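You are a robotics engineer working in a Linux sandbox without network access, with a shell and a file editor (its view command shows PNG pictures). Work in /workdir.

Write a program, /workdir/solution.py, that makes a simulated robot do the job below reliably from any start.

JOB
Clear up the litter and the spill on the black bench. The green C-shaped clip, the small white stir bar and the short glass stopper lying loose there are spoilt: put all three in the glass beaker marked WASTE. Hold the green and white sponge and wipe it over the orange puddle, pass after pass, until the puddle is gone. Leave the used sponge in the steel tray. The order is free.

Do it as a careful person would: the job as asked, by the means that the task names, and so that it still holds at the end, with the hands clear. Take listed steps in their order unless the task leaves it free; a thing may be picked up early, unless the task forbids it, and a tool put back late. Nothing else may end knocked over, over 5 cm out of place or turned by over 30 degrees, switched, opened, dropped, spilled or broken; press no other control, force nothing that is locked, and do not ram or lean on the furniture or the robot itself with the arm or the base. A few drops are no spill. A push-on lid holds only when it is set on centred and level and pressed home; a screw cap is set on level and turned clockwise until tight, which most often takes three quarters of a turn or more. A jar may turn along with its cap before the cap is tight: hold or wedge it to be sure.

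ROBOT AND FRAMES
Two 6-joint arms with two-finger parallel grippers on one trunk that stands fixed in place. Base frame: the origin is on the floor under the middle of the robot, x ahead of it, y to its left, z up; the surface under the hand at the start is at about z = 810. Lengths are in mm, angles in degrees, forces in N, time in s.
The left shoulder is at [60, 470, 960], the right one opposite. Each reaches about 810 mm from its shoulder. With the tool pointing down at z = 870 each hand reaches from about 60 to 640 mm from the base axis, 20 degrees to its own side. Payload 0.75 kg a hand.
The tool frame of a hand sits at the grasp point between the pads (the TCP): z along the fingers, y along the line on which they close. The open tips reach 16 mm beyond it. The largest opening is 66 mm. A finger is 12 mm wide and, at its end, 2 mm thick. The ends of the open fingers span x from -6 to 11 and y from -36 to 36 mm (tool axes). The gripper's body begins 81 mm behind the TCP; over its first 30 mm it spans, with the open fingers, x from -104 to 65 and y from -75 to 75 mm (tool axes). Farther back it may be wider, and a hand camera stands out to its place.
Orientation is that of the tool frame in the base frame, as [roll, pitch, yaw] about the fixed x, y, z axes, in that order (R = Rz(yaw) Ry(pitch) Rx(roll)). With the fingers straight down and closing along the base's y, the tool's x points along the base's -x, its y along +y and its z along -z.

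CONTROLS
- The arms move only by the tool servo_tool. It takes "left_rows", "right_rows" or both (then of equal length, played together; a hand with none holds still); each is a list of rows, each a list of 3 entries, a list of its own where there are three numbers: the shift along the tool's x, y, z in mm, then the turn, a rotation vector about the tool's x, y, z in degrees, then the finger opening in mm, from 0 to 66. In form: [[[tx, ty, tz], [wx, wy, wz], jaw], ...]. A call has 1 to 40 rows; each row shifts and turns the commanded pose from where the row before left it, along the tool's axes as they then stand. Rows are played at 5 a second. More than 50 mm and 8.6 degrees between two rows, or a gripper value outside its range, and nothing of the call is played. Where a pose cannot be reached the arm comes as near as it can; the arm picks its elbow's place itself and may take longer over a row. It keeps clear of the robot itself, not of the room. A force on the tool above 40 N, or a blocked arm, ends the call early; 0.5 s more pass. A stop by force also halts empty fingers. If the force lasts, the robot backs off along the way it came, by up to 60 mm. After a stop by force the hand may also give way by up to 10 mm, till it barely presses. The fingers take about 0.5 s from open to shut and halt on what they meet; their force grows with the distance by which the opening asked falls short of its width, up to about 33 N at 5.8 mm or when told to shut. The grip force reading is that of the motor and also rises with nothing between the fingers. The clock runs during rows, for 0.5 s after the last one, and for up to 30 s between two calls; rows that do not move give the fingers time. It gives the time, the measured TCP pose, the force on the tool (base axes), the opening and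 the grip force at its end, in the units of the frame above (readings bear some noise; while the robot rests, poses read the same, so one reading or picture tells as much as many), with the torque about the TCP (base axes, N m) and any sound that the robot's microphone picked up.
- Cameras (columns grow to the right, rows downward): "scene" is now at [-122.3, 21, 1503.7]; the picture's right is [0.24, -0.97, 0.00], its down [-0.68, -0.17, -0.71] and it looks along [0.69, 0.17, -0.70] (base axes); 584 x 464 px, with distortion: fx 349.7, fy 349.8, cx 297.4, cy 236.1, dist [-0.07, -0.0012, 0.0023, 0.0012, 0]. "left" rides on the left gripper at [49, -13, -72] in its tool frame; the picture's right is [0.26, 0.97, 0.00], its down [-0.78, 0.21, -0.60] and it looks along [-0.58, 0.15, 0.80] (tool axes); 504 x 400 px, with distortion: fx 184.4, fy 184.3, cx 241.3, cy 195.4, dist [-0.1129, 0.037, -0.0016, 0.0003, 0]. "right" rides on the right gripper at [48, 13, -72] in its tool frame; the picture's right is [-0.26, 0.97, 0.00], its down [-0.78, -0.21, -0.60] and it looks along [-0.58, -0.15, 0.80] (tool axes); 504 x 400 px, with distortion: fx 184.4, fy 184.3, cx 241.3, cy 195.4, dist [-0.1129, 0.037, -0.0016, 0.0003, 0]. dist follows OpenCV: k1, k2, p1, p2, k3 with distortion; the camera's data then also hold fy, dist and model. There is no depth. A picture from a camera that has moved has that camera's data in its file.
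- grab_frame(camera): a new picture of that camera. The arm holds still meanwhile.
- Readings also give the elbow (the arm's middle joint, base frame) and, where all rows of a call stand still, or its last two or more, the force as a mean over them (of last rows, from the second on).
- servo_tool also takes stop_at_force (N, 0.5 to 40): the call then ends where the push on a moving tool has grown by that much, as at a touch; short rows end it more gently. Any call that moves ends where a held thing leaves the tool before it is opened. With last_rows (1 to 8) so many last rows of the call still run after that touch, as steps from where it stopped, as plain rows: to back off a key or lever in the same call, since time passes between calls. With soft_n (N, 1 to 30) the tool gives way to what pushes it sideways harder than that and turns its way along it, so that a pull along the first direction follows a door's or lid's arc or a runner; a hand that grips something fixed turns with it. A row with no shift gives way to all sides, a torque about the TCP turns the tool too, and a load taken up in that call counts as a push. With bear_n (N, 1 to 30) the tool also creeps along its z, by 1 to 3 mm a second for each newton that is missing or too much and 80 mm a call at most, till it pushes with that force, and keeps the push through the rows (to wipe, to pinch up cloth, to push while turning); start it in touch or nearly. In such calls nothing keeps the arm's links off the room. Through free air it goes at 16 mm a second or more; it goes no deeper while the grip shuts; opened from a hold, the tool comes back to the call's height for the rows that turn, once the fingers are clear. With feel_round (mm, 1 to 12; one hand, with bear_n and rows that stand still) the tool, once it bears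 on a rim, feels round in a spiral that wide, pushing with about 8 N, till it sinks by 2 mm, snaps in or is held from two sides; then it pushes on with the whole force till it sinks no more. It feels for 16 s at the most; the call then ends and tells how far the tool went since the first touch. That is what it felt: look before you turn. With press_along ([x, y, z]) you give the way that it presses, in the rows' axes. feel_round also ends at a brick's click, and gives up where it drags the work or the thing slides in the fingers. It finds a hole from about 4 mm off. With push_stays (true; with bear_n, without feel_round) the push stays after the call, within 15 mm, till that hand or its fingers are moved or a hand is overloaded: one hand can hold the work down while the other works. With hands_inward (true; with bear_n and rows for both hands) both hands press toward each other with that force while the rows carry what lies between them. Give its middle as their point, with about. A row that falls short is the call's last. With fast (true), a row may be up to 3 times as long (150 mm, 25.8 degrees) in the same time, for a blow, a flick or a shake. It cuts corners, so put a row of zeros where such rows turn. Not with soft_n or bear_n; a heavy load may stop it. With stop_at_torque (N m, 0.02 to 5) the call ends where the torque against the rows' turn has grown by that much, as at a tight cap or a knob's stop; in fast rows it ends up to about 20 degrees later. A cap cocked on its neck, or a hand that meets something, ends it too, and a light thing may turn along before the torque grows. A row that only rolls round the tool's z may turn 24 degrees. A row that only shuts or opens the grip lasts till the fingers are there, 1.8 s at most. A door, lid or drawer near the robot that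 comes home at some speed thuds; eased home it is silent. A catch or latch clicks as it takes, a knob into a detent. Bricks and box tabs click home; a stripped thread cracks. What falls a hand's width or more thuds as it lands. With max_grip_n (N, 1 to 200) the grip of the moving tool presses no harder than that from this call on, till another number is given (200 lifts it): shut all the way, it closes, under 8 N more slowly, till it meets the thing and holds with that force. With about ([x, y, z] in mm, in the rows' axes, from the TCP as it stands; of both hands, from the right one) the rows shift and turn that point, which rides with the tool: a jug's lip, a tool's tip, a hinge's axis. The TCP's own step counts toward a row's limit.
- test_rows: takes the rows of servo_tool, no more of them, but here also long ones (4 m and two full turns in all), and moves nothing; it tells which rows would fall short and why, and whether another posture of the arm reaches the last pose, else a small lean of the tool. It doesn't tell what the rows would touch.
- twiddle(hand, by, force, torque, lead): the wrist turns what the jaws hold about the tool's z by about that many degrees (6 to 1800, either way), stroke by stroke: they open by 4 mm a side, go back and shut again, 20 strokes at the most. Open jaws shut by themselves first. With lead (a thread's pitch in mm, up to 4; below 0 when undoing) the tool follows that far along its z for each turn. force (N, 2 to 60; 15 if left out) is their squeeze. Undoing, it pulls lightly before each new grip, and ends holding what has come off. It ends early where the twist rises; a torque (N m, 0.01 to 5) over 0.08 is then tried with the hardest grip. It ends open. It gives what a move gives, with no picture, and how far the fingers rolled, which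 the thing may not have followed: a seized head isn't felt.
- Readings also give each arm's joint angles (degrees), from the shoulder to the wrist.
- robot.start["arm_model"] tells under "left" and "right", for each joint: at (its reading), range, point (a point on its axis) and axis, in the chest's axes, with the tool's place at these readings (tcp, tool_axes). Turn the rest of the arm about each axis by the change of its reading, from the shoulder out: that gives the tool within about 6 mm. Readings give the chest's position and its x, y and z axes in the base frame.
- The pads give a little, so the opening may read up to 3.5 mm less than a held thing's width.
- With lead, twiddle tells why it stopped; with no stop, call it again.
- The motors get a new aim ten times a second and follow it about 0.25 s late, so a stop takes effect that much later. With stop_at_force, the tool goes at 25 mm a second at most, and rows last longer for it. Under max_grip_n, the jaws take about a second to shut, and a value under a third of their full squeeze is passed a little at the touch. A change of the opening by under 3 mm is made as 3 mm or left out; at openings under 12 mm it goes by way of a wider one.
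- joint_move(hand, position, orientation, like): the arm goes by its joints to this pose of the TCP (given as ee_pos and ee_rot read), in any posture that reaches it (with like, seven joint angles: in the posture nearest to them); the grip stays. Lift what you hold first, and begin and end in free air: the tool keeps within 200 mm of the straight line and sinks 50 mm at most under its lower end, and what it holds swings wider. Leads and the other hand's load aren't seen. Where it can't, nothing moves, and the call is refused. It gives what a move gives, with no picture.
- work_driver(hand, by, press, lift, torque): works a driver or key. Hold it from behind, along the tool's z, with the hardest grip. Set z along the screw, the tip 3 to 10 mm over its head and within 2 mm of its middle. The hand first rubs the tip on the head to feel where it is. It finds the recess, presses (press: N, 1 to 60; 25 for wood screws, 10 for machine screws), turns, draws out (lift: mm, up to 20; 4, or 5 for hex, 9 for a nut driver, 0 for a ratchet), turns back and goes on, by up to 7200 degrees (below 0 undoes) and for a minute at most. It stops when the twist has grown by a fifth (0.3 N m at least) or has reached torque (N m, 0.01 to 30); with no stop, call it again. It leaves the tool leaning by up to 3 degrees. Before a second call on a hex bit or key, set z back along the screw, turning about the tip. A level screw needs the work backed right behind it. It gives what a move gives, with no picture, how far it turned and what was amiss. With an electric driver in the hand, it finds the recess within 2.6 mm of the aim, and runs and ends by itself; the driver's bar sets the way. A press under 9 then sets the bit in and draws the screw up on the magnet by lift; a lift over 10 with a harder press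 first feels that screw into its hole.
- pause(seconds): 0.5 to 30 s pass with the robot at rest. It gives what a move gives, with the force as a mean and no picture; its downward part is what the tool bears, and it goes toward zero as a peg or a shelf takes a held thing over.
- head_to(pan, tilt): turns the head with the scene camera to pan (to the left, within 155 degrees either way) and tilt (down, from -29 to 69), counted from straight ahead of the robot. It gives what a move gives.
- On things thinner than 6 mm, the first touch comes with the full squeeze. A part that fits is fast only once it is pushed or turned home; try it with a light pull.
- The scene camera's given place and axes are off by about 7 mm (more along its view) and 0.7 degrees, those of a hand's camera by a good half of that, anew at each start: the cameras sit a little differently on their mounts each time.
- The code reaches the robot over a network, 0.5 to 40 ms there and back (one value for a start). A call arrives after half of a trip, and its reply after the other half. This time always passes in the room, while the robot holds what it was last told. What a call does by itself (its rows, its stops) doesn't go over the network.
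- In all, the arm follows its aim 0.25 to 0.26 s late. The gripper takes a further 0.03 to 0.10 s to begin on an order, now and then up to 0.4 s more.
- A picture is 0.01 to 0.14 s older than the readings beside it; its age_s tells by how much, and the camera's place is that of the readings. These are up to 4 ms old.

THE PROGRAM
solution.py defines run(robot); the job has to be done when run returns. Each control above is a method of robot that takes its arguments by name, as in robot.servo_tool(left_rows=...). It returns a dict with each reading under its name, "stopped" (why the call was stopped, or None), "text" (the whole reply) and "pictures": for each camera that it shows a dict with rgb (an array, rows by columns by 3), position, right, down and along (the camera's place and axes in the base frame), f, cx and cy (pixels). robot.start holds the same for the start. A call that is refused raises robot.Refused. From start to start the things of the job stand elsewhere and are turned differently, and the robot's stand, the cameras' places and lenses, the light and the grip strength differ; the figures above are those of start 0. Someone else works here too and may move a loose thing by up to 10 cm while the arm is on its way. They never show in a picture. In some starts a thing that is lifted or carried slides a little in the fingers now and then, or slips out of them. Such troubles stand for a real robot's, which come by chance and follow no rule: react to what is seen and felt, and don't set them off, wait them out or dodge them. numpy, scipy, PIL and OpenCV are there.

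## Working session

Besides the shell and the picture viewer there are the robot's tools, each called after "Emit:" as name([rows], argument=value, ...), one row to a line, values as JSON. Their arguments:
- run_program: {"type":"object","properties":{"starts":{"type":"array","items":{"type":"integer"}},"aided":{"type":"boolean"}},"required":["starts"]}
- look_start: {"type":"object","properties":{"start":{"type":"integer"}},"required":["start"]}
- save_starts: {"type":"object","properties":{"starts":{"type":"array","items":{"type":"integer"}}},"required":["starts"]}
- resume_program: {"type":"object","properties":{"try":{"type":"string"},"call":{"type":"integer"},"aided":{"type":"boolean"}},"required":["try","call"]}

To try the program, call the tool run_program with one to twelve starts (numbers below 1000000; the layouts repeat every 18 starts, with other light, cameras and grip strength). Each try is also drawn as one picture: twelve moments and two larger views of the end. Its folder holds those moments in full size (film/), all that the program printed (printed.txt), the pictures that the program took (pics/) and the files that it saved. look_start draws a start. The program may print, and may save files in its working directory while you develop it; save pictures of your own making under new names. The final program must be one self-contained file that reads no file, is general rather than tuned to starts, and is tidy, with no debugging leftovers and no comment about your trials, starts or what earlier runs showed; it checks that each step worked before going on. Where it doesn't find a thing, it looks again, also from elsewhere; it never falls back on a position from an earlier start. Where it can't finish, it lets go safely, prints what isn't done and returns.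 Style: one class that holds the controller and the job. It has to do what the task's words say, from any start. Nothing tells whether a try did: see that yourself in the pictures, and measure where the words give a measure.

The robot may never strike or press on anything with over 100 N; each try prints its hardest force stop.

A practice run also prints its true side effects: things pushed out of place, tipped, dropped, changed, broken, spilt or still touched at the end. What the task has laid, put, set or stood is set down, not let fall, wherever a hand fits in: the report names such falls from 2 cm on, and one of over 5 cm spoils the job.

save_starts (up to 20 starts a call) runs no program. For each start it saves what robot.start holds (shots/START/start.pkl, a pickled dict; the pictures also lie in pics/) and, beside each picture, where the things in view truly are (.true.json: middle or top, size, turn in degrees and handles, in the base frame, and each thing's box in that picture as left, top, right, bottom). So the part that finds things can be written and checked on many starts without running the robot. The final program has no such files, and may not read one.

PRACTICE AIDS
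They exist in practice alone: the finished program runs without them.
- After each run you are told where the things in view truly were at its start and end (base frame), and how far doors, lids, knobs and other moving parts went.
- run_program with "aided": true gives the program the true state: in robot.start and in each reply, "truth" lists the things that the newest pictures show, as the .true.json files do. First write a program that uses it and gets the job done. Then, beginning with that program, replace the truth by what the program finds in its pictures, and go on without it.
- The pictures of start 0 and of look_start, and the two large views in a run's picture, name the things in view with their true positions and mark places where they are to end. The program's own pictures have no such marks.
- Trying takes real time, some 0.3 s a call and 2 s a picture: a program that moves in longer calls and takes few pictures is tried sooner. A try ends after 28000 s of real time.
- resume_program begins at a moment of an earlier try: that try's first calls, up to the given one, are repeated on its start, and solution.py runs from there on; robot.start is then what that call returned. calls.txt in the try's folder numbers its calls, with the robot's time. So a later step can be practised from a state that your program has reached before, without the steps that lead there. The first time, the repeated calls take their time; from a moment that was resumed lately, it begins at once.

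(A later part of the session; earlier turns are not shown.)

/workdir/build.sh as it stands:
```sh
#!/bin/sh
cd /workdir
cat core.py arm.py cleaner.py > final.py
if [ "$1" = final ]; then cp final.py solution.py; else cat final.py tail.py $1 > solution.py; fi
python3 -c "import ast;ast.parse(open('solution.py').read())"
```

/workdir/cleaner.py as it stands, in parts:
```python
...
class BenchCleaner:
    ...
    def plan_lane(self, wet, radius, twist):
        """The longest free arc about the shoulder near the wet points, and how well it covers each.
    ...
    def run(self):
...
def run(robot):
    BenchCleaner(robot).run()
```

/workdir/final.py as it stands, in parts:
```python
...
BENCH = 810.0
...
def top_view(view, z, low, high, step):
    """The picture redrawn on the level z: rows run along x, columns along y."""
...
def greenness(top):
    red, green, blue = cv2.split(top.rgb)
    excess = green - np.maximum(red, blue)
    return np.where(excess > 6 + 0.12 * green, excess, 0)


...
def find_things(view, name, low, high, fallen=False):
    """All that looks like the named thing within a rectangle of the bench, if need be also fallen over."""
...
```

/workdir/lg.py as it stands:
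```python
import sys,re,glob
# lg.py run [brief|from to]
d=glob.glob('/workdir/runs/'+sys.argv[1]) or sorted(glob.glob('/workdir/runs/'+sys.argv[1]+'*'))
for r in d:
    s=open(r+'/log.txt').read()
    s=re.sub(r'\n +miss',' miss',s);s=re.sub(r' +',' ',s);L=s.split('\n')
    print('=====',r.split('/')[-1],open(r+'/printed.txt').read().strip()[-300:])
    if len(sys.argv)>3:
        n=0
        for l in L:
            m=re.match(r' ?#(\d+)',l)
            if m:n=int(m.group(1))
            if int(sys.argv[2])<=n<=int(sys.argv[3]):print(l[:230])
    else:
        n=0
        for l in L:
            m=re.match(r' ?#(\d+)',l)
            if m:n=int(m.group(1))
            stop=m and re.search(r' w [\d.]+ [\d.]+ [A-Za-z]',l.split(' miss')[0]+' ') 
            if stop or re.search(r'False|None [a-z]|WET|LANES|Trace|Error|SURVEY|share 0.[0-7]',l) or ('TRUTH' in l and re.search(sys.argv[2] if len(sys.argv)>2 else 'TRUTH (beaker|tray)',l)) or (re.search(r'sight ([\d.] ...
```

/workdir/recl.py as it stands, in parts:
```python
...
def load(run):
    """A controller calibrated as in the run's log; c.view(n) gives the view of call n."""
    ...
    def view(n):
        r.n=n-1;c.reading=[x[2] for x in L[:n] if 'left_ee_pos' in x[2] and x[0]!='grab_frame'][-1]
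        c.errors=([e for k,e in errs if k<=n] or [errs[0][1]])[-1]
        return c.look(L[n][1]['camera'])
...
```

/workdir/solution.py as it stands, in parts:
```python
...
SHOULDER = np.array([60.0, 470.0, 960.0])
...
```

```bash
cd /workdir && sed -n 351,700p cleaner.py
```

```text
                       for twist in (0, 180) for askew in askews for lean, toward in leans]
        points, plans = hand_points(grip.opening), []
        for cost, rotation in choices:
            height = max(grip.height, abs(rotation[2, 1]) * grip.opening / 2 + abs(rotation[2, 0]) * 5 + 0.8)
            cost += awkwardness(tips_at(fit.xy, height, rotation), points, obstacles) + 4 * (height - grip.height)
            plans.append((cost, height, rotation))
        return min(plans, key=lambda plan: plan[0])[1:]

    def plan_rest(self):
        """The place and orientation for setting the held sponge in the tray, as level as the arm's reach allows."""
        tray, plans = self.things["tray"], []
        frame = turn(UP * tray.yaw)[:2, :2]
        for along, across, twist in product(range(-35, 36, 7), (-12, 0, 12), range(-40, 41, 8)):
            xy, yaw = tray.xy + frame @ (along, across), outward(tray.xy) + twist
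            corners = (placed(SHAPES["sponge"], xy, yaw)[:, :2] - tray.xy) @ frame
            spare = (TRAY_FLOOR / 2 - np.abs(corners)).min()
            for tilt in range(0, 21, 4):
                rotation = pointing(yaw, self.held.lean + tilt)
                reach = stretch(tips_at(xy, self.held.height, rotation))
                plans.append((2 * max(15 - spare, 0) + max(reach - EASY_REACH, 0) + 20 * max(reach - FULL_REACH, 0)
                              + 2 * tilt + 0.02 * abs(along), xy, rotation))
        return min(plans, key=lambda plan: plan[0])[1:]

    def plan_lane(self, wet, radius, twist):
        """The longest free arc about the shoulder near the wet points, and how well it covers each.

        On such an arc only the first joint moves, so the pressure stays even."""
        obstacles, points = self.obstacles("sponge"), np.vstack([hand_points(35.0), self.held.points])
        ways, step, spill = outward(wet.T), np.degrees(7 / radius), cKDTree(self.spill)
        stops = []
        for way in np.arange(ways.min() - 6 * step, ways.max() + 6 * step, step):
            xy, yaw = SHOULDER[:2] + radius * heading(way), way + twist
            pose = tips_at(xy, self.held.height, pointing(yaw, self.held.lean))
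            room = room_round(pose, points, obstacles)
            free = (room > 8 and stretch(pose) < FULL_REACH
                    and spill.query(placed(SHAPES["sponge"], xy, yaw)[:, :2])[0].max() < 62)
            depth = (SPONGE[:2] / 2 - np.abs((wet - xy) @ turn(UP * yaw)[:2, :2])).min(1)
            stops.append(SimpleNamespace(pose=pose, room=room, free=free, depth=depth))
        lane = max((list(run) for free, run in groupby(stops, lambda stop: stop.free) if free), key=len, default=[])
        if len(lane) < 4:
            return [], np.zeros(len(wet))
        cover = np.clip((np.max([stop.depth for stop in lane], axis=0) - 6) / 16, 0, 1) * min(len(lane) / 8, 1) ** 0.5
        return [stop.pose for stop in (lane if lane[0].room >= lane[-1].room else lane[::-1])], cover

    def plan_lanes(self, wet):
        """A few lanes, all with the same twist of the hand, that cover the wet points best."""
        radii, plans = np.linalg.norm(wet - SHOULDER[:2], axis=1), []
        for twist in (0, -30, 30, -60, 60, -90, 90, -115, 115):
            choices = [self.plan_lane(wet, radius, twist) for radius in np.arange(radii.min() - 24, radii.max() + 24, 8)]
            lanes, covered = [], np.zeros(len(wet))
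            for _ in range(4):
                lane, cover = max(choices, key=lambda choice: np.maximum(choice[1], covered).sum())
                if np.maximum(cover, covered).mean() > covered.mean() + 0.02:
                    lanes, covered = lanes + [lane], np.maximum(cover, covered)
            plans.append((covered.mean() - 3e-4 * abs(twist), lanes))
            if covered.mean() > 0.97:
                break
        return max(plans, key=lambda plan: plan[0])[1]

    # ------------------------------------------------------------ taking and letting go

    def close_in(self, name):
        """Comes down over a thing, looking again and again. Gives the pose for the grasp, or None."""
        for count in range(5):
            (height, rotation), planned = self.plan_grasp(name), self.things[name]
            self.jaw = GRIPS[planned.kind].opening
            self.travel(planned.xy, rotation)
            for above, span in ((110, 150), (45, 130), (14, 90)):
                self.step(within_reach(planned.xy, GRIPS[planned.kind].top + above, rotation))
                if self.sight(self.look(), name, span) is None and above < 100 and name not in self.upset:
                    return None
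                now = self.things[name]
                if planned.kind == "fallen" and count > 0:
                    now.kind, now.yaw = planned.kind, planned.yaw
                turned = 0 if now.kind == "stopper" else wrap(now.yaw - planned.yaw, 180)
                if now.kind != planned.kind or np.linalg.norm(now.xy - planned.xy) > 15 or abs(turned) > 20:
                    break
                rotation, planned = turn(UP * turned) @ rotation, now
            else:
                return tips_at(now.xy, height, rotation)
        return None

    def settle(self, goal, aboves):
        """Comes down by small steps over a pose till the hand stands right above it."""
        for count, above in enumerate(aboves):
            self.step(raised(goal, above))
            if count > 1 and self.miss(goal)[0] < 1.2:
                break

    def straddle(self, goal, floor):
        """Gets the fingers down round the sponge, which is nearly as wide as they open.

        A finger that landed on its edge would tip it over. So one finger comes down beside
        it and shoves it along, till the other has passed over its far edge."""
        obstacles, points = self.obstacles("sponge"), hand_points(OPEN)
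        way = min(([raised(pose, floor) for pose in shove_poses(goal, side)] for side in (-1, 1)),
                  key=lambda poses: sum(awkwardness(pose, points, obstacles) for pose in poses))
        for pose in way:
            self.step(pose, stride=3.0)
        for above in (8.0, 2.0, 0.0):
            self.nudge(UP * (self.lag(goal)[2] + floor + above))
        if find_dents(self.look(), self.pose(), floor).max() > DENT:
            self.withdraw(floor)
            return False
        sponge, across = self.things["sponge"], goal[1][:2, 1]
        sponge.xy = sponge.xy + across * ((tips_of(self.pose())[:2] - sponge.xy) @ across)
        return True

    def withdraw(self, floor):
        """Draws the open fingers up off the sponge, and works it loose while it hangs on one."""
        shake = [[[0, shift, 0], [0, 0, 0], OPEN] for shift in (20, -40, 40, -40, 20)]
        chew = [[[0, 0, 0], [0, 0, 0], jaw] for jaw in [30.0, 30.0, OPEN, OPEN] * 2]
        for attempt in range(12):
            if attempt % 3 == 0:
                self.nudge(UP * (BENCH + floor + 65 - tips_of(self.pose())[2]))
            if lies_flat(self.look(), tips_of(self.pose())[:2], floor):
                return
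            if attempt % 3 == 0:
                self.play(chew + self.still(1), max_grip_n=200)
            elif attempt % 3 == 1:
                self.play(shake + self.still(1), fast=True)
            else:
                self.nudge(UP * (BENCH + floor + 19 - tips_of(self.pose())[2]))

    def reach_round(self, name, floor):
        """Brings the open fingers down on both sides of a thing, and tells whether that worked."""
        goal = self.close_in(name)
        if goal is None:
            return False
        if name == "sponge":
            return self.straddle(goal, floor)
        grip = GRIPS[self.things[name].kind]
        over = grip.top - grip.height
        self.settle(goal, over + np.array([10.0, 7.0, 4.5, 3.5, 2.5, 2.0]))
        if not self.sink(goal, [over / 2, 2.0]):
            return False
        if name == "stir bar":
            self.nudge(UP * -FEEL)
        return True

    def pick(self, name):
        floor = TRAY_DEPTH * (name == "sponge" and self.sponge_in_tray())
        if not self.reach_round(name, floor):
            return False
        self.set_jaw(0.0, max_grip_n=GRIP_FORCE)
        fit, (position, rotation) = self.things.pop(name), self.pose()
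        outline = fit.shape * [1.1, 1.1, 1]
        outline = np.vstack([outline + UP * 3, outline * [1, 1, 0] - UP * 3]) + UP * floor
        self.held = SimpleNamespace(name=name, xy=fit.xy, floor=floor, rotation=rotation, **vars(GRIPS[fit.kind]),
                                    lean=np.linalg.norm(swing_and_yaw((position, rotation))[:3]),
                                    points=(placed(outline, fit.xy, fit.yaw) - position) @ rotation)
        return self.holds()

    def holds(self):
        return self.held.widths[0] < self.reading["left_width"] < self.held.widths[1]

    def release(self, opening):
        self.set_jaw(min(opening, OPEN))
        self.held = None

    def set_down(self, xy, rotation, floor):
        """Lowers the held thing till it rests, from wherever the hand is over the place, and lets go."""
        self.sink(tips_at(xy, floor + self.held.height - 1, rotation), [45, 20, 8, 3])
        name = self.held.name
        self.release(self.held.opening)
        if name == "sponge":
            self.withdraw(floor)
        self.rise()

    def let_go(self):
        """Puts back whatever is still in the hand, and takes the hand up."""
        if self.held and self.holds():
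            self.travel(self.held.xy, self.held.rotation)
            self.set_down(self.held.xy, self.held.rotation, self.held.floor)
        elif self.held:
            self.release(self.reading["left_width"] + 14)
        self.rise()
        self.jaw = OPEN

    def attempt(self, name, *steps):
        """Takes a thing and does the steps with it. Tells whether all worked, and ends with the hand empty."""
        try:
            worked = self.pick(name) and all([self.holds() and step() for step in steps])
        except (RuntimeError, self.robot.Refused) as trouble:
            print(f"Trouble with the {name}: {trouble}")
            worked = False
        self.let_go()
        return worked

    # ------------------------------------------------------------ the litter

    def drop_in_beaker(self):
        """Lowers the held piece into the beaker as far as the fingers fit, and lets go."""
        for _ in range(4):
            rotation = pointing(outward(self.things["beaker"].xy), BEAKER_LEAN)
            self.travel(self.things["beaker"].xy, rotation)
            for above in (None, 35):
                if above:
                    self.step(tips_at(self.things["beaker"].xy, RIM_HEIGHT + above, rotation))
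                moved = self.sight(self.look(), "beaker", 130) if self.holds() else None
                if moved is None:
                    return False
                if moved > 15:
                    break
            else:
                opening = self.reading["left_width"] + 10
                depth = float(np.clip(2.1 * (27 - opening / 2), 8, 28))
                mouth = tips_at(self.things["beaker"].xy, RIM_HEIGHT, rotation)
                for along in (-20, 0, depth / 2, depth):
                    self.step((mouth[0] + rotation[:, 2] * along, rotation), stride=15.0)
                if not self.holds():
                    return False
                self.release(opening)
                self.rise()
                return True
        return False

    def lies_about(self, name):
        """Whether the piece has been seen on the bench, outside the beaker."""
        return name in self.things and not ("beaker" in self.things and np.linalg.norm(
            self.things[name].xy - self.things["beaker"].xy) < RIM_RADIUS)

    def clear_litter(self):
        """Puts the pieces in the beaker, till a look over the bench shows that none is left."""
        for _ in range(7):
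            pieces = [name for name in LITTER if self.lies_about(name)]
            if not pieces or "beaker" not in self.things:
                return
            for name in sorted(pieces, key=lambda name: self.upset[name]):
                if not self.attempt(name, self.drop_in_beaker):
                    self.upset[name] += 1
                    break
                self.done.add(name)
            self.take_stock()

    # ------------------------------------------------------------ the spill

    def stroke(self, lane, press):
        """Presses the sponge down at one end of a lane and wipes to and fro three times."""
        self.move(raised(lane[0], 40))
        self.sink(raised(lane[0], -press), [20, 9, 3])
        for end in [lane[-1], lane[0]] * 3:
            (position, rotation), sweep = read_pose(self.reading), outward(end[0]) - outward(self.pose()[0])
            sweep += np.sign(sweep) * SLACK
            arc = [(SHOULDER + turn(UP * angle) @ (position - SHOULDER), turn(UP * angle) @ rotation)
                   for angle in np.linspace(0, sweep, len(lane) // 2 + 1)]
            if not self.play(rows_through(arc, self.jaw)):
                break
        self.step(raised(self.pose(), 65))

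    def wipe(self):
        """Wipes pass after pass till no tinge is left, or the sponge is lost."""
        for press in (4.0, 5.0, 6.0, 6.0, 7.0, 7.0, 7.0, None):
            middle = self.spill.mean(0)
            self.travel(middle + (20, 0), pointing(outward(middle), self.held.lean), TRAVEL + 15)
            if not self.holds():
                return False
            wet = find_wet(self.look("scene"), self.spill)
            if not len(wet):
                return True
            lanes = self.plan_lanes(wet[::len(wet) // 400 + 1]) if press else []
            if not lanes:
                return False
            self.travel(tips_of(lanes[0][0])[:2], lanes[0][0][1])
            for lane in lanes:
                if self.holds():
                    self.stroke(lane, press)

    def put_in_tray(self):
        """Carries the sponge over the tray, looks that the tray is still there, and sets it down."""
        for _ in range(4):
            xy, rotation = self.plan_rest()
            self.travel(xy, rotation)
            for height in (None, 90):
                if height:
                    self.step(tips_at(xy, height, rotation))
                if not self.holds():
                    return False
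                if (self.sight(self.look("scene"), "tray", 260) or 0) > 15:
                    break
            else:
                self.set_down(xy, rotation, TRAY_DEPTH)
                return True
        return False

    def sponge_in_tray(self):
        if not {"sponge", "tray"} <= set(self.things):
            return False
        sponge, tray = self.things["sponge"], self.things["tray"]
        corners = (placed(SHAPES["sponge"], sponge.xy, sponge.yaw)[:, :2] - tray.xy) @ turn(UP * tray.yaw)[:2, :2]
        return bool((np.abs(corners) < TRAY_FLOOR / 2 + 18).all())

    def clear_spill(self):
        """Wipes and puts the sponge away, till a look over the bench shows both done."""
        for _ in range(5):
            if {"puddle", "sponge"} <= self.done or not (len(self.spill) and {"sponge", "tray"} <= set(self.things)):
                return
            self.attempt("sponge", self.wipe, self.put_in_tray)
            self.take_stock()

    # ------------------------------------------------------------ the whole job

    def take_stock(self):
        """Surveys the bench and notes what is done."""
        wanted = [name for name in LITTER if name not in self.done] + ["beaker", "sponge", "tray"]
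        overview = self.survey(wanted if len(self.spill) else wanted + ["puddle"])[0]
        puddle = self.things.get("puddle")
        if puddle and len(puddle.points) > 0.85 * len(self.spill):
            self.spill = puddle.xy + puddle.points
        state = {name: not self.lies_about(name) for name in LITTER if name in self.things}
        state["sponge"] = self.sponge_in_tray()
        state["puddle"] = len(self.spill) > 0 and len(find_wet(overview, self.spill)) == 0
        self.done = {name for name in AIMS if state.get(name, name in self.done)}

    def work(self):
        self.park_right_arm()
        self.reading = self.robot.head_to(pan=12, tilt=50)
        self.calibrate_mount()
        for _ in range(2):
            self.take_stock()
            self.clear_litter()
            self.clear_spill()
            if self.done == set(AIMS):
                return
            self.upset.update(set(LITTER) - self.done)

    def run(self):
        for part in (self.work, self.let_go):
            try:
                part()
            except (RuntimeError, self.robot.Refused) as trouble:
                print("Stopped:", trouble)
        undone = [text for name, text in AIMS.items() if name not in self.done]
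        print("Not done: " + "; ".join(undone) if undone else "All done.")


def run(robot):
    BenchCleaner(robot).run()
```

```bash
cd /workdir && sed -i 's/x\[:,:150\] for x in col/x[:150,:150] if k<4 else x[:88,:150] for k,x in enumerate(col)/' endview.py && python3 endview.py 024 && cat recl.py | head -50
```

```text
from replay import *
import re
def load(run):
    """A controller calibrated as in the run's log; c.view(n) gives the view of call n."""
    r=Fake(run,9999);c=BenchCleaner(r);L=r.L;errs=[];n=0
    for l in open('runs/'+run+'/log.txt'):
        m=re.match(r' *#(\d+)',l)
        if m:n=int(m[1])
        if l.startswith('SURVEY'): errs.append((n,np.array(re.search(r'errors \[(.*)\]',l)[1].split(),float)))
    c.park_right_arm();c.reading=r.head_to();c.calibrate_mount()
    def view(n):
        r.n=n-1;c.reading=[x[2] for x in L[:n] if 'left_ee_pos' in x[2] and x[0]!='grab_frame'][-1]
        c.errors=([e for k,e in errs if k<=n] or [errs[0][1]])[-1]
        return c.look(L[n][1]['camera'])
    def truth(n,name):
        N={'clip':'joint clip','stopper':'glass stopper','beaker':'waste beaker'}
        for x in L[n::-1]:
            for t in x[2].get('truth',[]):
                if t['name']==N.get(name,name): return t
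    c.view,c.truth,c.L=view,truth,L
    return c
```

View /workdir/my/m.png

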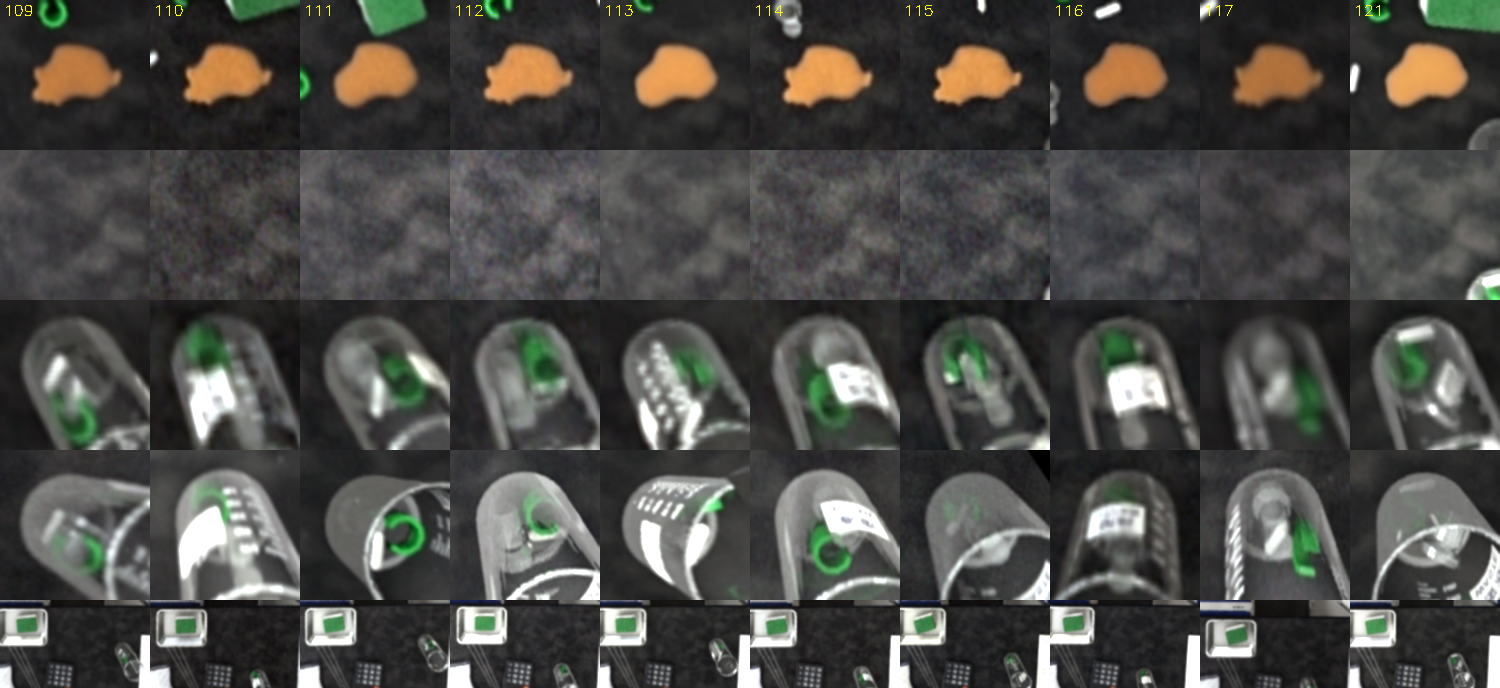

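```bash
cd /workdir && python3 lg.py 024_start121 38 56 | cut -c1-220; cat pm.py; ls runs/024_start121; cat runs/024_start121/printed.txt
```

```text
===== 024_start121 All done.
 #38 t54 3 [491.1 256.2 938.5] F [ 0.2 -0.4 4.8] w 21.6 10.5 miss [1.1 4.8 0.2] tip z 109.8 reach 463
 #39 t55 3 [493.8 254.8 922.3] F [ 2.1 -2.3 6.9] w 21.6 10.7 miss [0.9 0.1 0.3] tip z 93.7 reach 460
 #40 t56 2 [496.8 254.2 910.7] F [ 2.3 -1.7 6. ] w 21.6 10.3 miss [ 0.1 -0.1 0.3] tip z 82.1 reach 459
 #41 t58 3 [496.6 254.1 910.4] F [ 2.8 -2.1 1.7] w 31.5 0.1 
 #42 t60 5 [495.7 255.4 970.5] F [-1.4 1.4 -9.9] w 31.5 0.2 miss [ 1.4 -20.1 2.3] tip z 141.6 reach 488
 #43 t61 2 [ 498. 254.2 1003.2] F [ -1.7 2.3 -10.2] w 31.5 0.1 miss [ 2. -0.7 0.4] tip z 174.3 reach 498
< drop_in_beaker True
> let_go []
< let_go None
< attempt True
> attempt ['clip']
> pick ['clip']
 #44 t64 11 [ 318.7 110.7 1018.2] F [-10.1 16.4 -8.1] w 44.5 0.1 miss [ 3.3 14.1 1.7] tip z 189.1 reach 507
 #45 t65 3 [315.8 104.5 955.1] F [ 1.6 -3. 7.2] w 44.5 0.1 miss [3.4 4.3 0.5] tip z 126.3 reach 483
 #46 pic left
 sight 0.5 clip [317.6 110.7] grain 1.2 yaw 97 grown 0.8 misfit 0.23 merit 0.93 whole 1 
 #47 t66 3 [315.9 105.5 886.3] F [ 2.5 -3.6 6.4] w 44.5 0.0 miss [2.5 0.7 0.3] tip z 57.7 reach 462
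 #48 pic left
 sight 0.7 clip [317.8 110.1] grain 0.8 yaw 95 grown 0.3 misfit 0.25 merit 0.83 whole 1 
 #49 t67 2 [317.1 108.2 855. ] F [ 1.6 -4.4 6.3] w 44.5 0.1 miss [1.9 0.6 0.4] tip z 26.6 reach 452
 #50 pic left
 sight None clip [317.8 110.1] grain 0.8 yaw 95 grown 0.3 misfit 0.25 merit 0.83 whole 1 
< pick False
> let_go []
 #51 t69 5 [316. 113.1 914.3] F [-2. 1.5 -9.4] w 44.5 0.0 miss [ 4.9 -20.9 2.5] tip z 85.7 reach 471
 #52 t70 4 [ 318.9 109.8 1002.5] F [-2.2 0.8 -9.9] w 44.5 0.0 miss [ 1.6 -1.4 0.8] tip z 173.6 reach 505
< let_go None
< attempt False
 #53 t73 13 [ 300.8 451.2 1081.8] F [ 9.2 -2.2 2.3] w 65.9 0.0 miss [3.4 3. 4.1] tip z 253.0 reach 395
 #54 t74 2 [ 297. 454.9 1079.8] F [-9.1 2.2 -9.2] w 65.9 0.1 miss [5. 0.6 0.6] tip z 250.6 reach 395
 #55 pic scene
 #56 t76 8 [ 384.4 224.2 1062.2] F [-12.8 11.7 -11. ] w 65.9 0.1 miss [ 4.5 -1.7 1.4] tip z 233.3 reach 509
import sys,pickle,cv2,numpy as np
# pm.py run:call run:call ...  -> my/t2.png
ims=[];C={}
for a in sys.argv[1:]:
    if ':' in a: r,n=a.split(':')
    else: n=a
    if r not in C: C[r]=pickle.load(open('runs/%s/log.pkl'%r,'rb'))
    p=list(C[r][int(n)][2]['pictures'].values())[0]
    im=cv2.imdecode(p['rgb'],1)[:,:,::-1].copy()
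    im=cv2.resize(im,(378,300),interpolation=cv2.INTER_AREA);cv2.putText(im,r[4:]+':'+n,(5,290),0,0.6,(0,255,255),2);ims.append(im)
while len(ims)%4 and len(ims)>4: ims.append(ims[0]*0)
cv2.imwrite('my/t2.png',np.vstack([np.hstack(ims[i:i+4]) for i in range(0,len(ims),4)]))
calls.txt
film
film.png
log.pkl
log.txt
pics
printed.txt
solution.py
All done.
```

```bash
cd /workdir && python3 pm.py 024_start121:48 50 && cat tail.py
```

```text
# ======== development only
import pickle as _pk, time as _tm, traceback as _tb
_LOG = open('log.txt', 'w')
_N = {'joint clip': 'clip', 'glass stopper': 'stopper', 'waste beaker': 'beaker', 'steel tray': 'tray'}
def _p(*a): print(*a, file=_LOG, flush=True)
np.set_printoptions(suppress=True, linewidth=200, precision=1)
class _Spy:
    def __init__(s, robot):
        s.r = robot; s.start = robot.start; s.Refused = robot.Refused; s.calls = [('start', {}, robot.start)]; s.truth = {}; s.note(robot.start)
    def note(s, r):
        for t in r.get('truth', []):
            n = _N.get(t['name'], t['name']); c = np.array(t.get('centre', t.get('top')))
            if n == 'tray' and 'top' not in t: continue
            if n in LEVELS and n in s.truth:
                o = np.array(s.truth[n].get('centre', s.truth[n].get('top')))
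                if np.linalg.norm(c - o) > 2.5: _p('  TRUTH', n, o, '->', c, 'tilt', t.get('tilt'))
            s.truth[n] = t
    def __getattr__(s, n):
        def f(**k):
            r = getattr(s.r, n)(**k); s.note(r); s.calls.append((n, k, r))
            if n == 'grab_frame': _p('  #%d pic' % (len(s.calls) - 1), k['camera'])
            elif 'left_ee_pos' in r:
                _p('  #%d' % (len(s.calls) - 1), 't%.0f' % r['t'], len(k.get('left_rows', [])), np.array(r['left_ee_pos']), 'F', np.array(r['left_force']), 'w', r['left_width'], r['left_finger_force'], r['stopped'] or '')
            return r
        return f
def _wrap(name, after=None):
    g = getattr(BenchCleaner, name)
    def f(self, *a, **k):
        args = [x for x in a if isinstance(x, (str, int, float, list)) and len(str(x)) < 70]
        if not after: _p('>', name, args)
        r = g(self, *a, **k)
        if after: after(self, a, r)
        elif r is None or isinstance(r, (bool, np.bool_, float)): _p('<', name, r)
        return r
    setattr(BenchCleaner, name, f)
def _thing(self, n):
    f = self.things[n]; t = self.robot.truth.get(n)
    e = '' if t is None else 'ERR %s' % (f.xy - np.array(t.get('centre', t.get('top'))[:2]))
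    return '%s %s grain %.1f yaw %.0f grown %.1f misfit %.2f merit %.2f whole %d %s' % (getattr(f, 'kind', n), f.xy, f.grain, f.yaw, getattr(f, 'grown', 0), getattr(f, 'misfit', getattr(f, 'share', 0)), f.merit, f.whole, e)
def _survey(self, a, r):
    _p('SURVEY', a[0], 'views', len(r), 'rays', len(self.rays), 'errors', self.errors)
    for n in self.things: _p('   ', _thing(self, n))
_wrap('survey', _survey)
_wrap('sight', lambda s, a, r: _p('   sight', None if r is None else round(r, 1), _thing(s, a[1])))
_wrap('step', lambda s, a, r: _p('      miss', np.array(s.miss(a[0])), 'tip z %.1f' % ((s.pose()[0] + s.pose()[1] @ TIP)[2] - BENCH), 'reach %.0f' % stretch(s.pose())))
for _n in ('calibrate_mount', 'clear_litter', 'attempt', 'pick', 'drop_in_beaker', 'set_down', 'straddle', 'withdraw', 'clear_spill', 'wipe', 'stroke', 'put_in_tray', 'let_go'):
    if hasattr(BenchCleaner, _n): _wrap(_n)
_fw = find_wet
def find_wet(*a):
    r = _fw(*a); _p('   WET', len(r) * 2.25, r.mean(0) if len(r) else ''); return r
_wrap('plan_lanes', lambda s, a, r: _p('   LANES', [len(l) for l in r], [round(swing_and_yaw(l[0])[3] - outward(l[0][0])) for l in r], 'lean %.0f' % s.held.lean))
_fd = find_dents; _DENTS = []
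def find_dents(*a):
    r = _fd(*a); _p('   DENTS', r); _DENTS.append(r); return r
_lf = lies_flat
def lies_flat(v, xy, floor):
    r = _lf(v, xy, floor); _p('   FLAT', r, [(round(f.grown, 1), round(f.misfit, 1)) for f in find_things(v, 'sponge', xy - 100, xy + 100)]); return r
_fm = fit_mount
def fit_mount(v, m):
    r = _fm(v, m); _p('   mount', r[0][0], 'share %.2f' % r[1]); return r
_run = run
def run(robot):
    spy = _Spy(robot); t0 = _tm.process_time()
    try: _run(spy)
    except Exception:
        _p(_tb.format_exc()); print(_tb.format_exc()[-600:])
    finally:
        _p('cpu %.0f' % (_tm.process_time() - t0))
        for c in spy.calls:
            for p in c[2].get('pictures', {}).values(): p['rgb'] = cv2.imencode('.png', np.asarray(p['rgb']))[1]
        _pk.dump(spy.calls, open('log.pkl', 'wb'))
```

```bash
cd /workdir && cat > /tmp/q.py <<'EOF'
import sys; sys.path.insert(0,'/workdir')
from recl import *
c=load('024_start121')
for n in (48,50):
    v=c.view(n)
    xy=np.array([317.8,110.1])
    for f in find_things(v,'clip',xy-90,xy+90): print(n,f.xy,f.yaw,f.grown,f.misfit,f.whole)
    t=top_view(v,BENCH+6,xy-50,xy+50,0.25)
    g=(greenness(t)>0)
    im=np.hstack([t.rgb.astype('u1'),np.dstack([g*255,t.free*120,g*0]).astype('u1'),v.rgb])
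    cv2.imwrite('my/q%d.png'%n,im[:,:,::-1])
cv2.imwrite('my/t2.png',np.vstack([cv2.imread('my/q48.png'),cv2.imread('my/q50.png')]))
EOF
python3 /tmp/q.py
```

```text
48 [319.5 110.2] 94.8712981027759 0.1742616007452976 0.23724410939998797 True
```

View /workdir/my/t2.png

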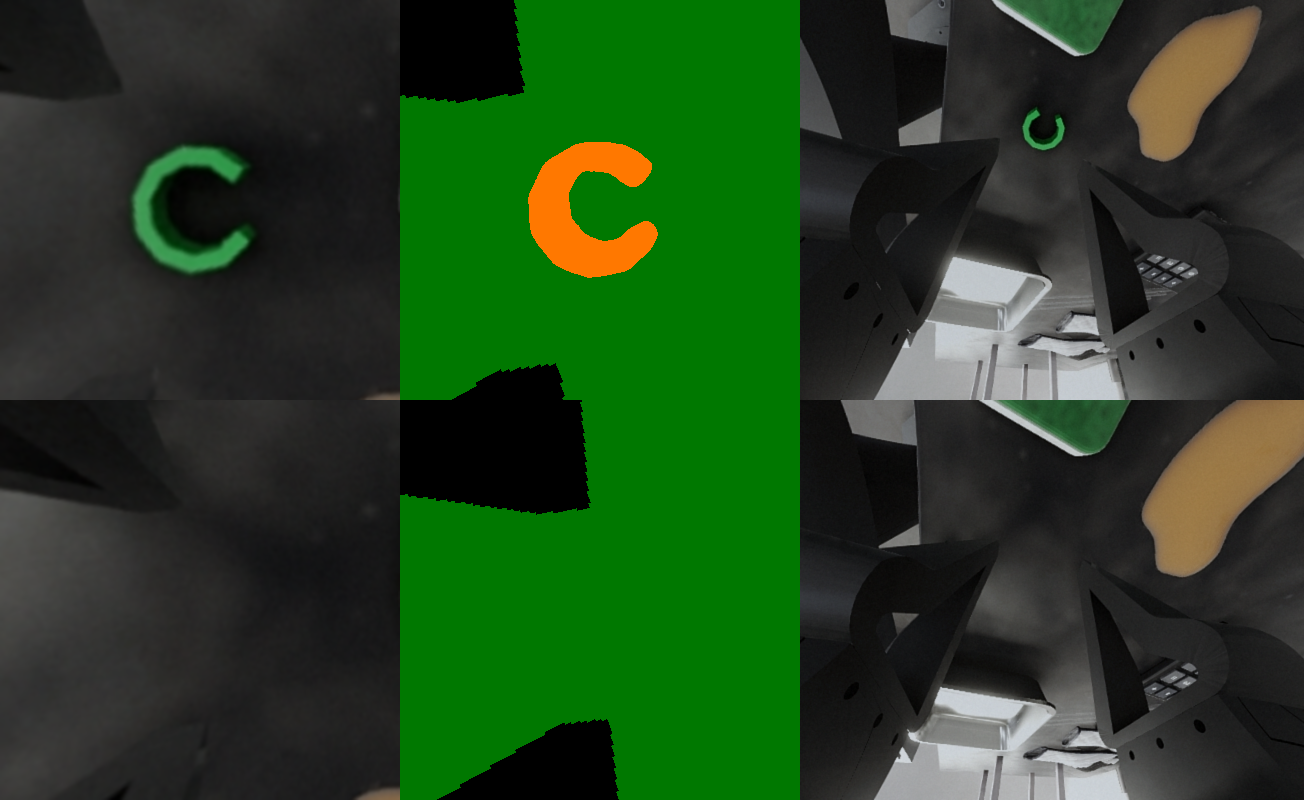

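```bash
cd /workdir && cp solution.py my/solution_024.py && (python3 -m pyflakes final.py 2>&1 | head); awk 'length>120{print FILENAME": "FNR": "length}' core.py arm.py cleaner.py; python3 - <<'EOF'
import ast,re,collections
s=open('/workdir/final.py').read()
t=ast.parse(s)
names=[]
for n in ast.walk(t):
    if isinstance(n,(ast.FunctionDef,ast.ClassDef)): names.append(n.name)
for n in t.body:
    if isinstance(n,ast.Assign):
        for x in ast.walk(n.targets[0]):
            if isinstance(x,ast.Name): names.append(x.id)
    if isinstance(n,(ast.Import,ast.ImportFrom)): names+= [a.asname or a.name for a in n.names]
for n in set(names):
    c=len(re.findall(r'\b'+n+r'\b',s))
    if c<2: print('unused',n)
print([m for m in re.findall(r'#.*',s) if not m.startswith('# ---')])
print(re.findall(r'open\(|truth|pickle|imwrite|\.json',s))
EOF
```

```text
python3.13: No module named pyflakes
cleaner.py: 399: 121
unused __init__
['# between the finger ends, in the tool frame', '# How else a thing may come to rest after a fall.', '# The height at which each thing is measured in a picture.', '# Edges of a finger that the hand camera sees against the background: (x, y from', "# the finger's face, z) at either end, and the number of points taken along it.", "# Corners of a finger's cross-section from its end to its root: z, two of x, two of y.", '# from the wrist to the TCP', '# from the shoulder to the wrist', "# Expected size of what is calibrated: the six joints' offsets, turn and shift", '# of the hand, turn and shift of the head camera.', "# How each thing is taken: the fingers' opening, the height of their ends, the", "# widths that a good hold may have, and the thing's own height.", '# makes the finger ends rest on the bench, for a thin thing', '# by which the first joint falls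 short of its aim', '# keeps the hand off what stands behind the beaker', '# lets the arm reach the tray', '# a deeper one means that a finger stands on the sponge', '# the part of the bench that is searched', '# height of the finger ends between places', "# By how much a thing's patch is usually larger than its shape, the play in that, and the most misfit.", '# places on the bench that have been seen', '# the sightings of these marks', '# the newest sighting of each thing', '# the points that the puddle covered before it was wiped', '# what the hand has taken, where, and its outline in the tool frame', '# failed tries for each piece; after one it may lie any way up']
[]
```

```bash
cd /workdir && python3 - <<'EOF'
s=open('cleaner.py').read()
s=s.replace('''        radii, plans = np.linalg.norm(wet - SHOULDER[:2], axis=1), []
        for twist in (0, -30, 30, -60, 60, -90, 90, -115, 115):
            choices = [self.plan_lane(wet, radius, twist) for radius in np.arange(radii.min() - 24, radii.max() + 24, 8)]
''','''        distances, plans = np.linalg.norm(wet - SHOULDER[:2], axis=1), []
        radii = np.arange(distances.min() - 24, distances.max() + 24, 8)
        for twist in (0, -30, 30, -60, 60, -90, 90, -115, 115):
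            choices = [self.plan_lane(wet, radius, twist) for radius in radii]
''')
s=s.replace('''    def run(self):
        for part in (self.work, self.let_go):
            try:
                part()
            except (RuntimeError, self.robot.Refused) as trouble:
''','''    def run(self):
        """Does the job; whatever stops it, the hand is emptied and what is left undone is told."""
        for part in (self.work, self.let_go):
            try:
                part()
            except Exception as trouble:
''')
open('cleaner.py','w').write(s)
EOF
./build.sh final && diff <(head -1260 my/solution_024.py) solution.py; tail -22 solution.py
```

```text
969c969,970
<         radii, plans = np.linalg.norm(wet - SHOULDER[:2], axis=1), []
---
>         distances, plans = np.linalg.norm(wet - SHOULDER[:2], axis=1), []
>         radii = np.arange(distances.min() - 24, distances.max() + 24, 8)
971c972
<             choices = [self.plan_lane(wet, radius, twist) for radius in np.arange(radii.min() - 24, radii.max() + 24, 8)]
---
>             choices = [self.plan_lane(wet, radius, twist) for radius in radii]
1249a1251
>         """Does the job; whatever stops it, the hand is emptied and what is left undone is told."""
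1253c1255
<             except (RuntimeError, self.robot.Refused) as trouble:
---
>             except Exception as trouble:
        self.calibrate_mount()
        for _ in range(2):
            self.take_stock()
            self.clear_litter()
            self.clear_spill()
            if self.done == set(AIMS):
                return
            self.upset.update(set(LITTER) - self.done)

    def run(self):
        """Does the job; whatever stops it, the hand is emptied and what is left undone is told."""
        for part in (self.work, self.let_go):
            try:
                part()
            except Exception as trouble:
                print("Stopped:", trouble)
        undone = [text for name, text in AIMS.items() if name not in self.done]
        print("Not done: " + "; ".join(undone) if undone else "All done.")


def run(robot):
    BenchCleaner(robot).run()
```

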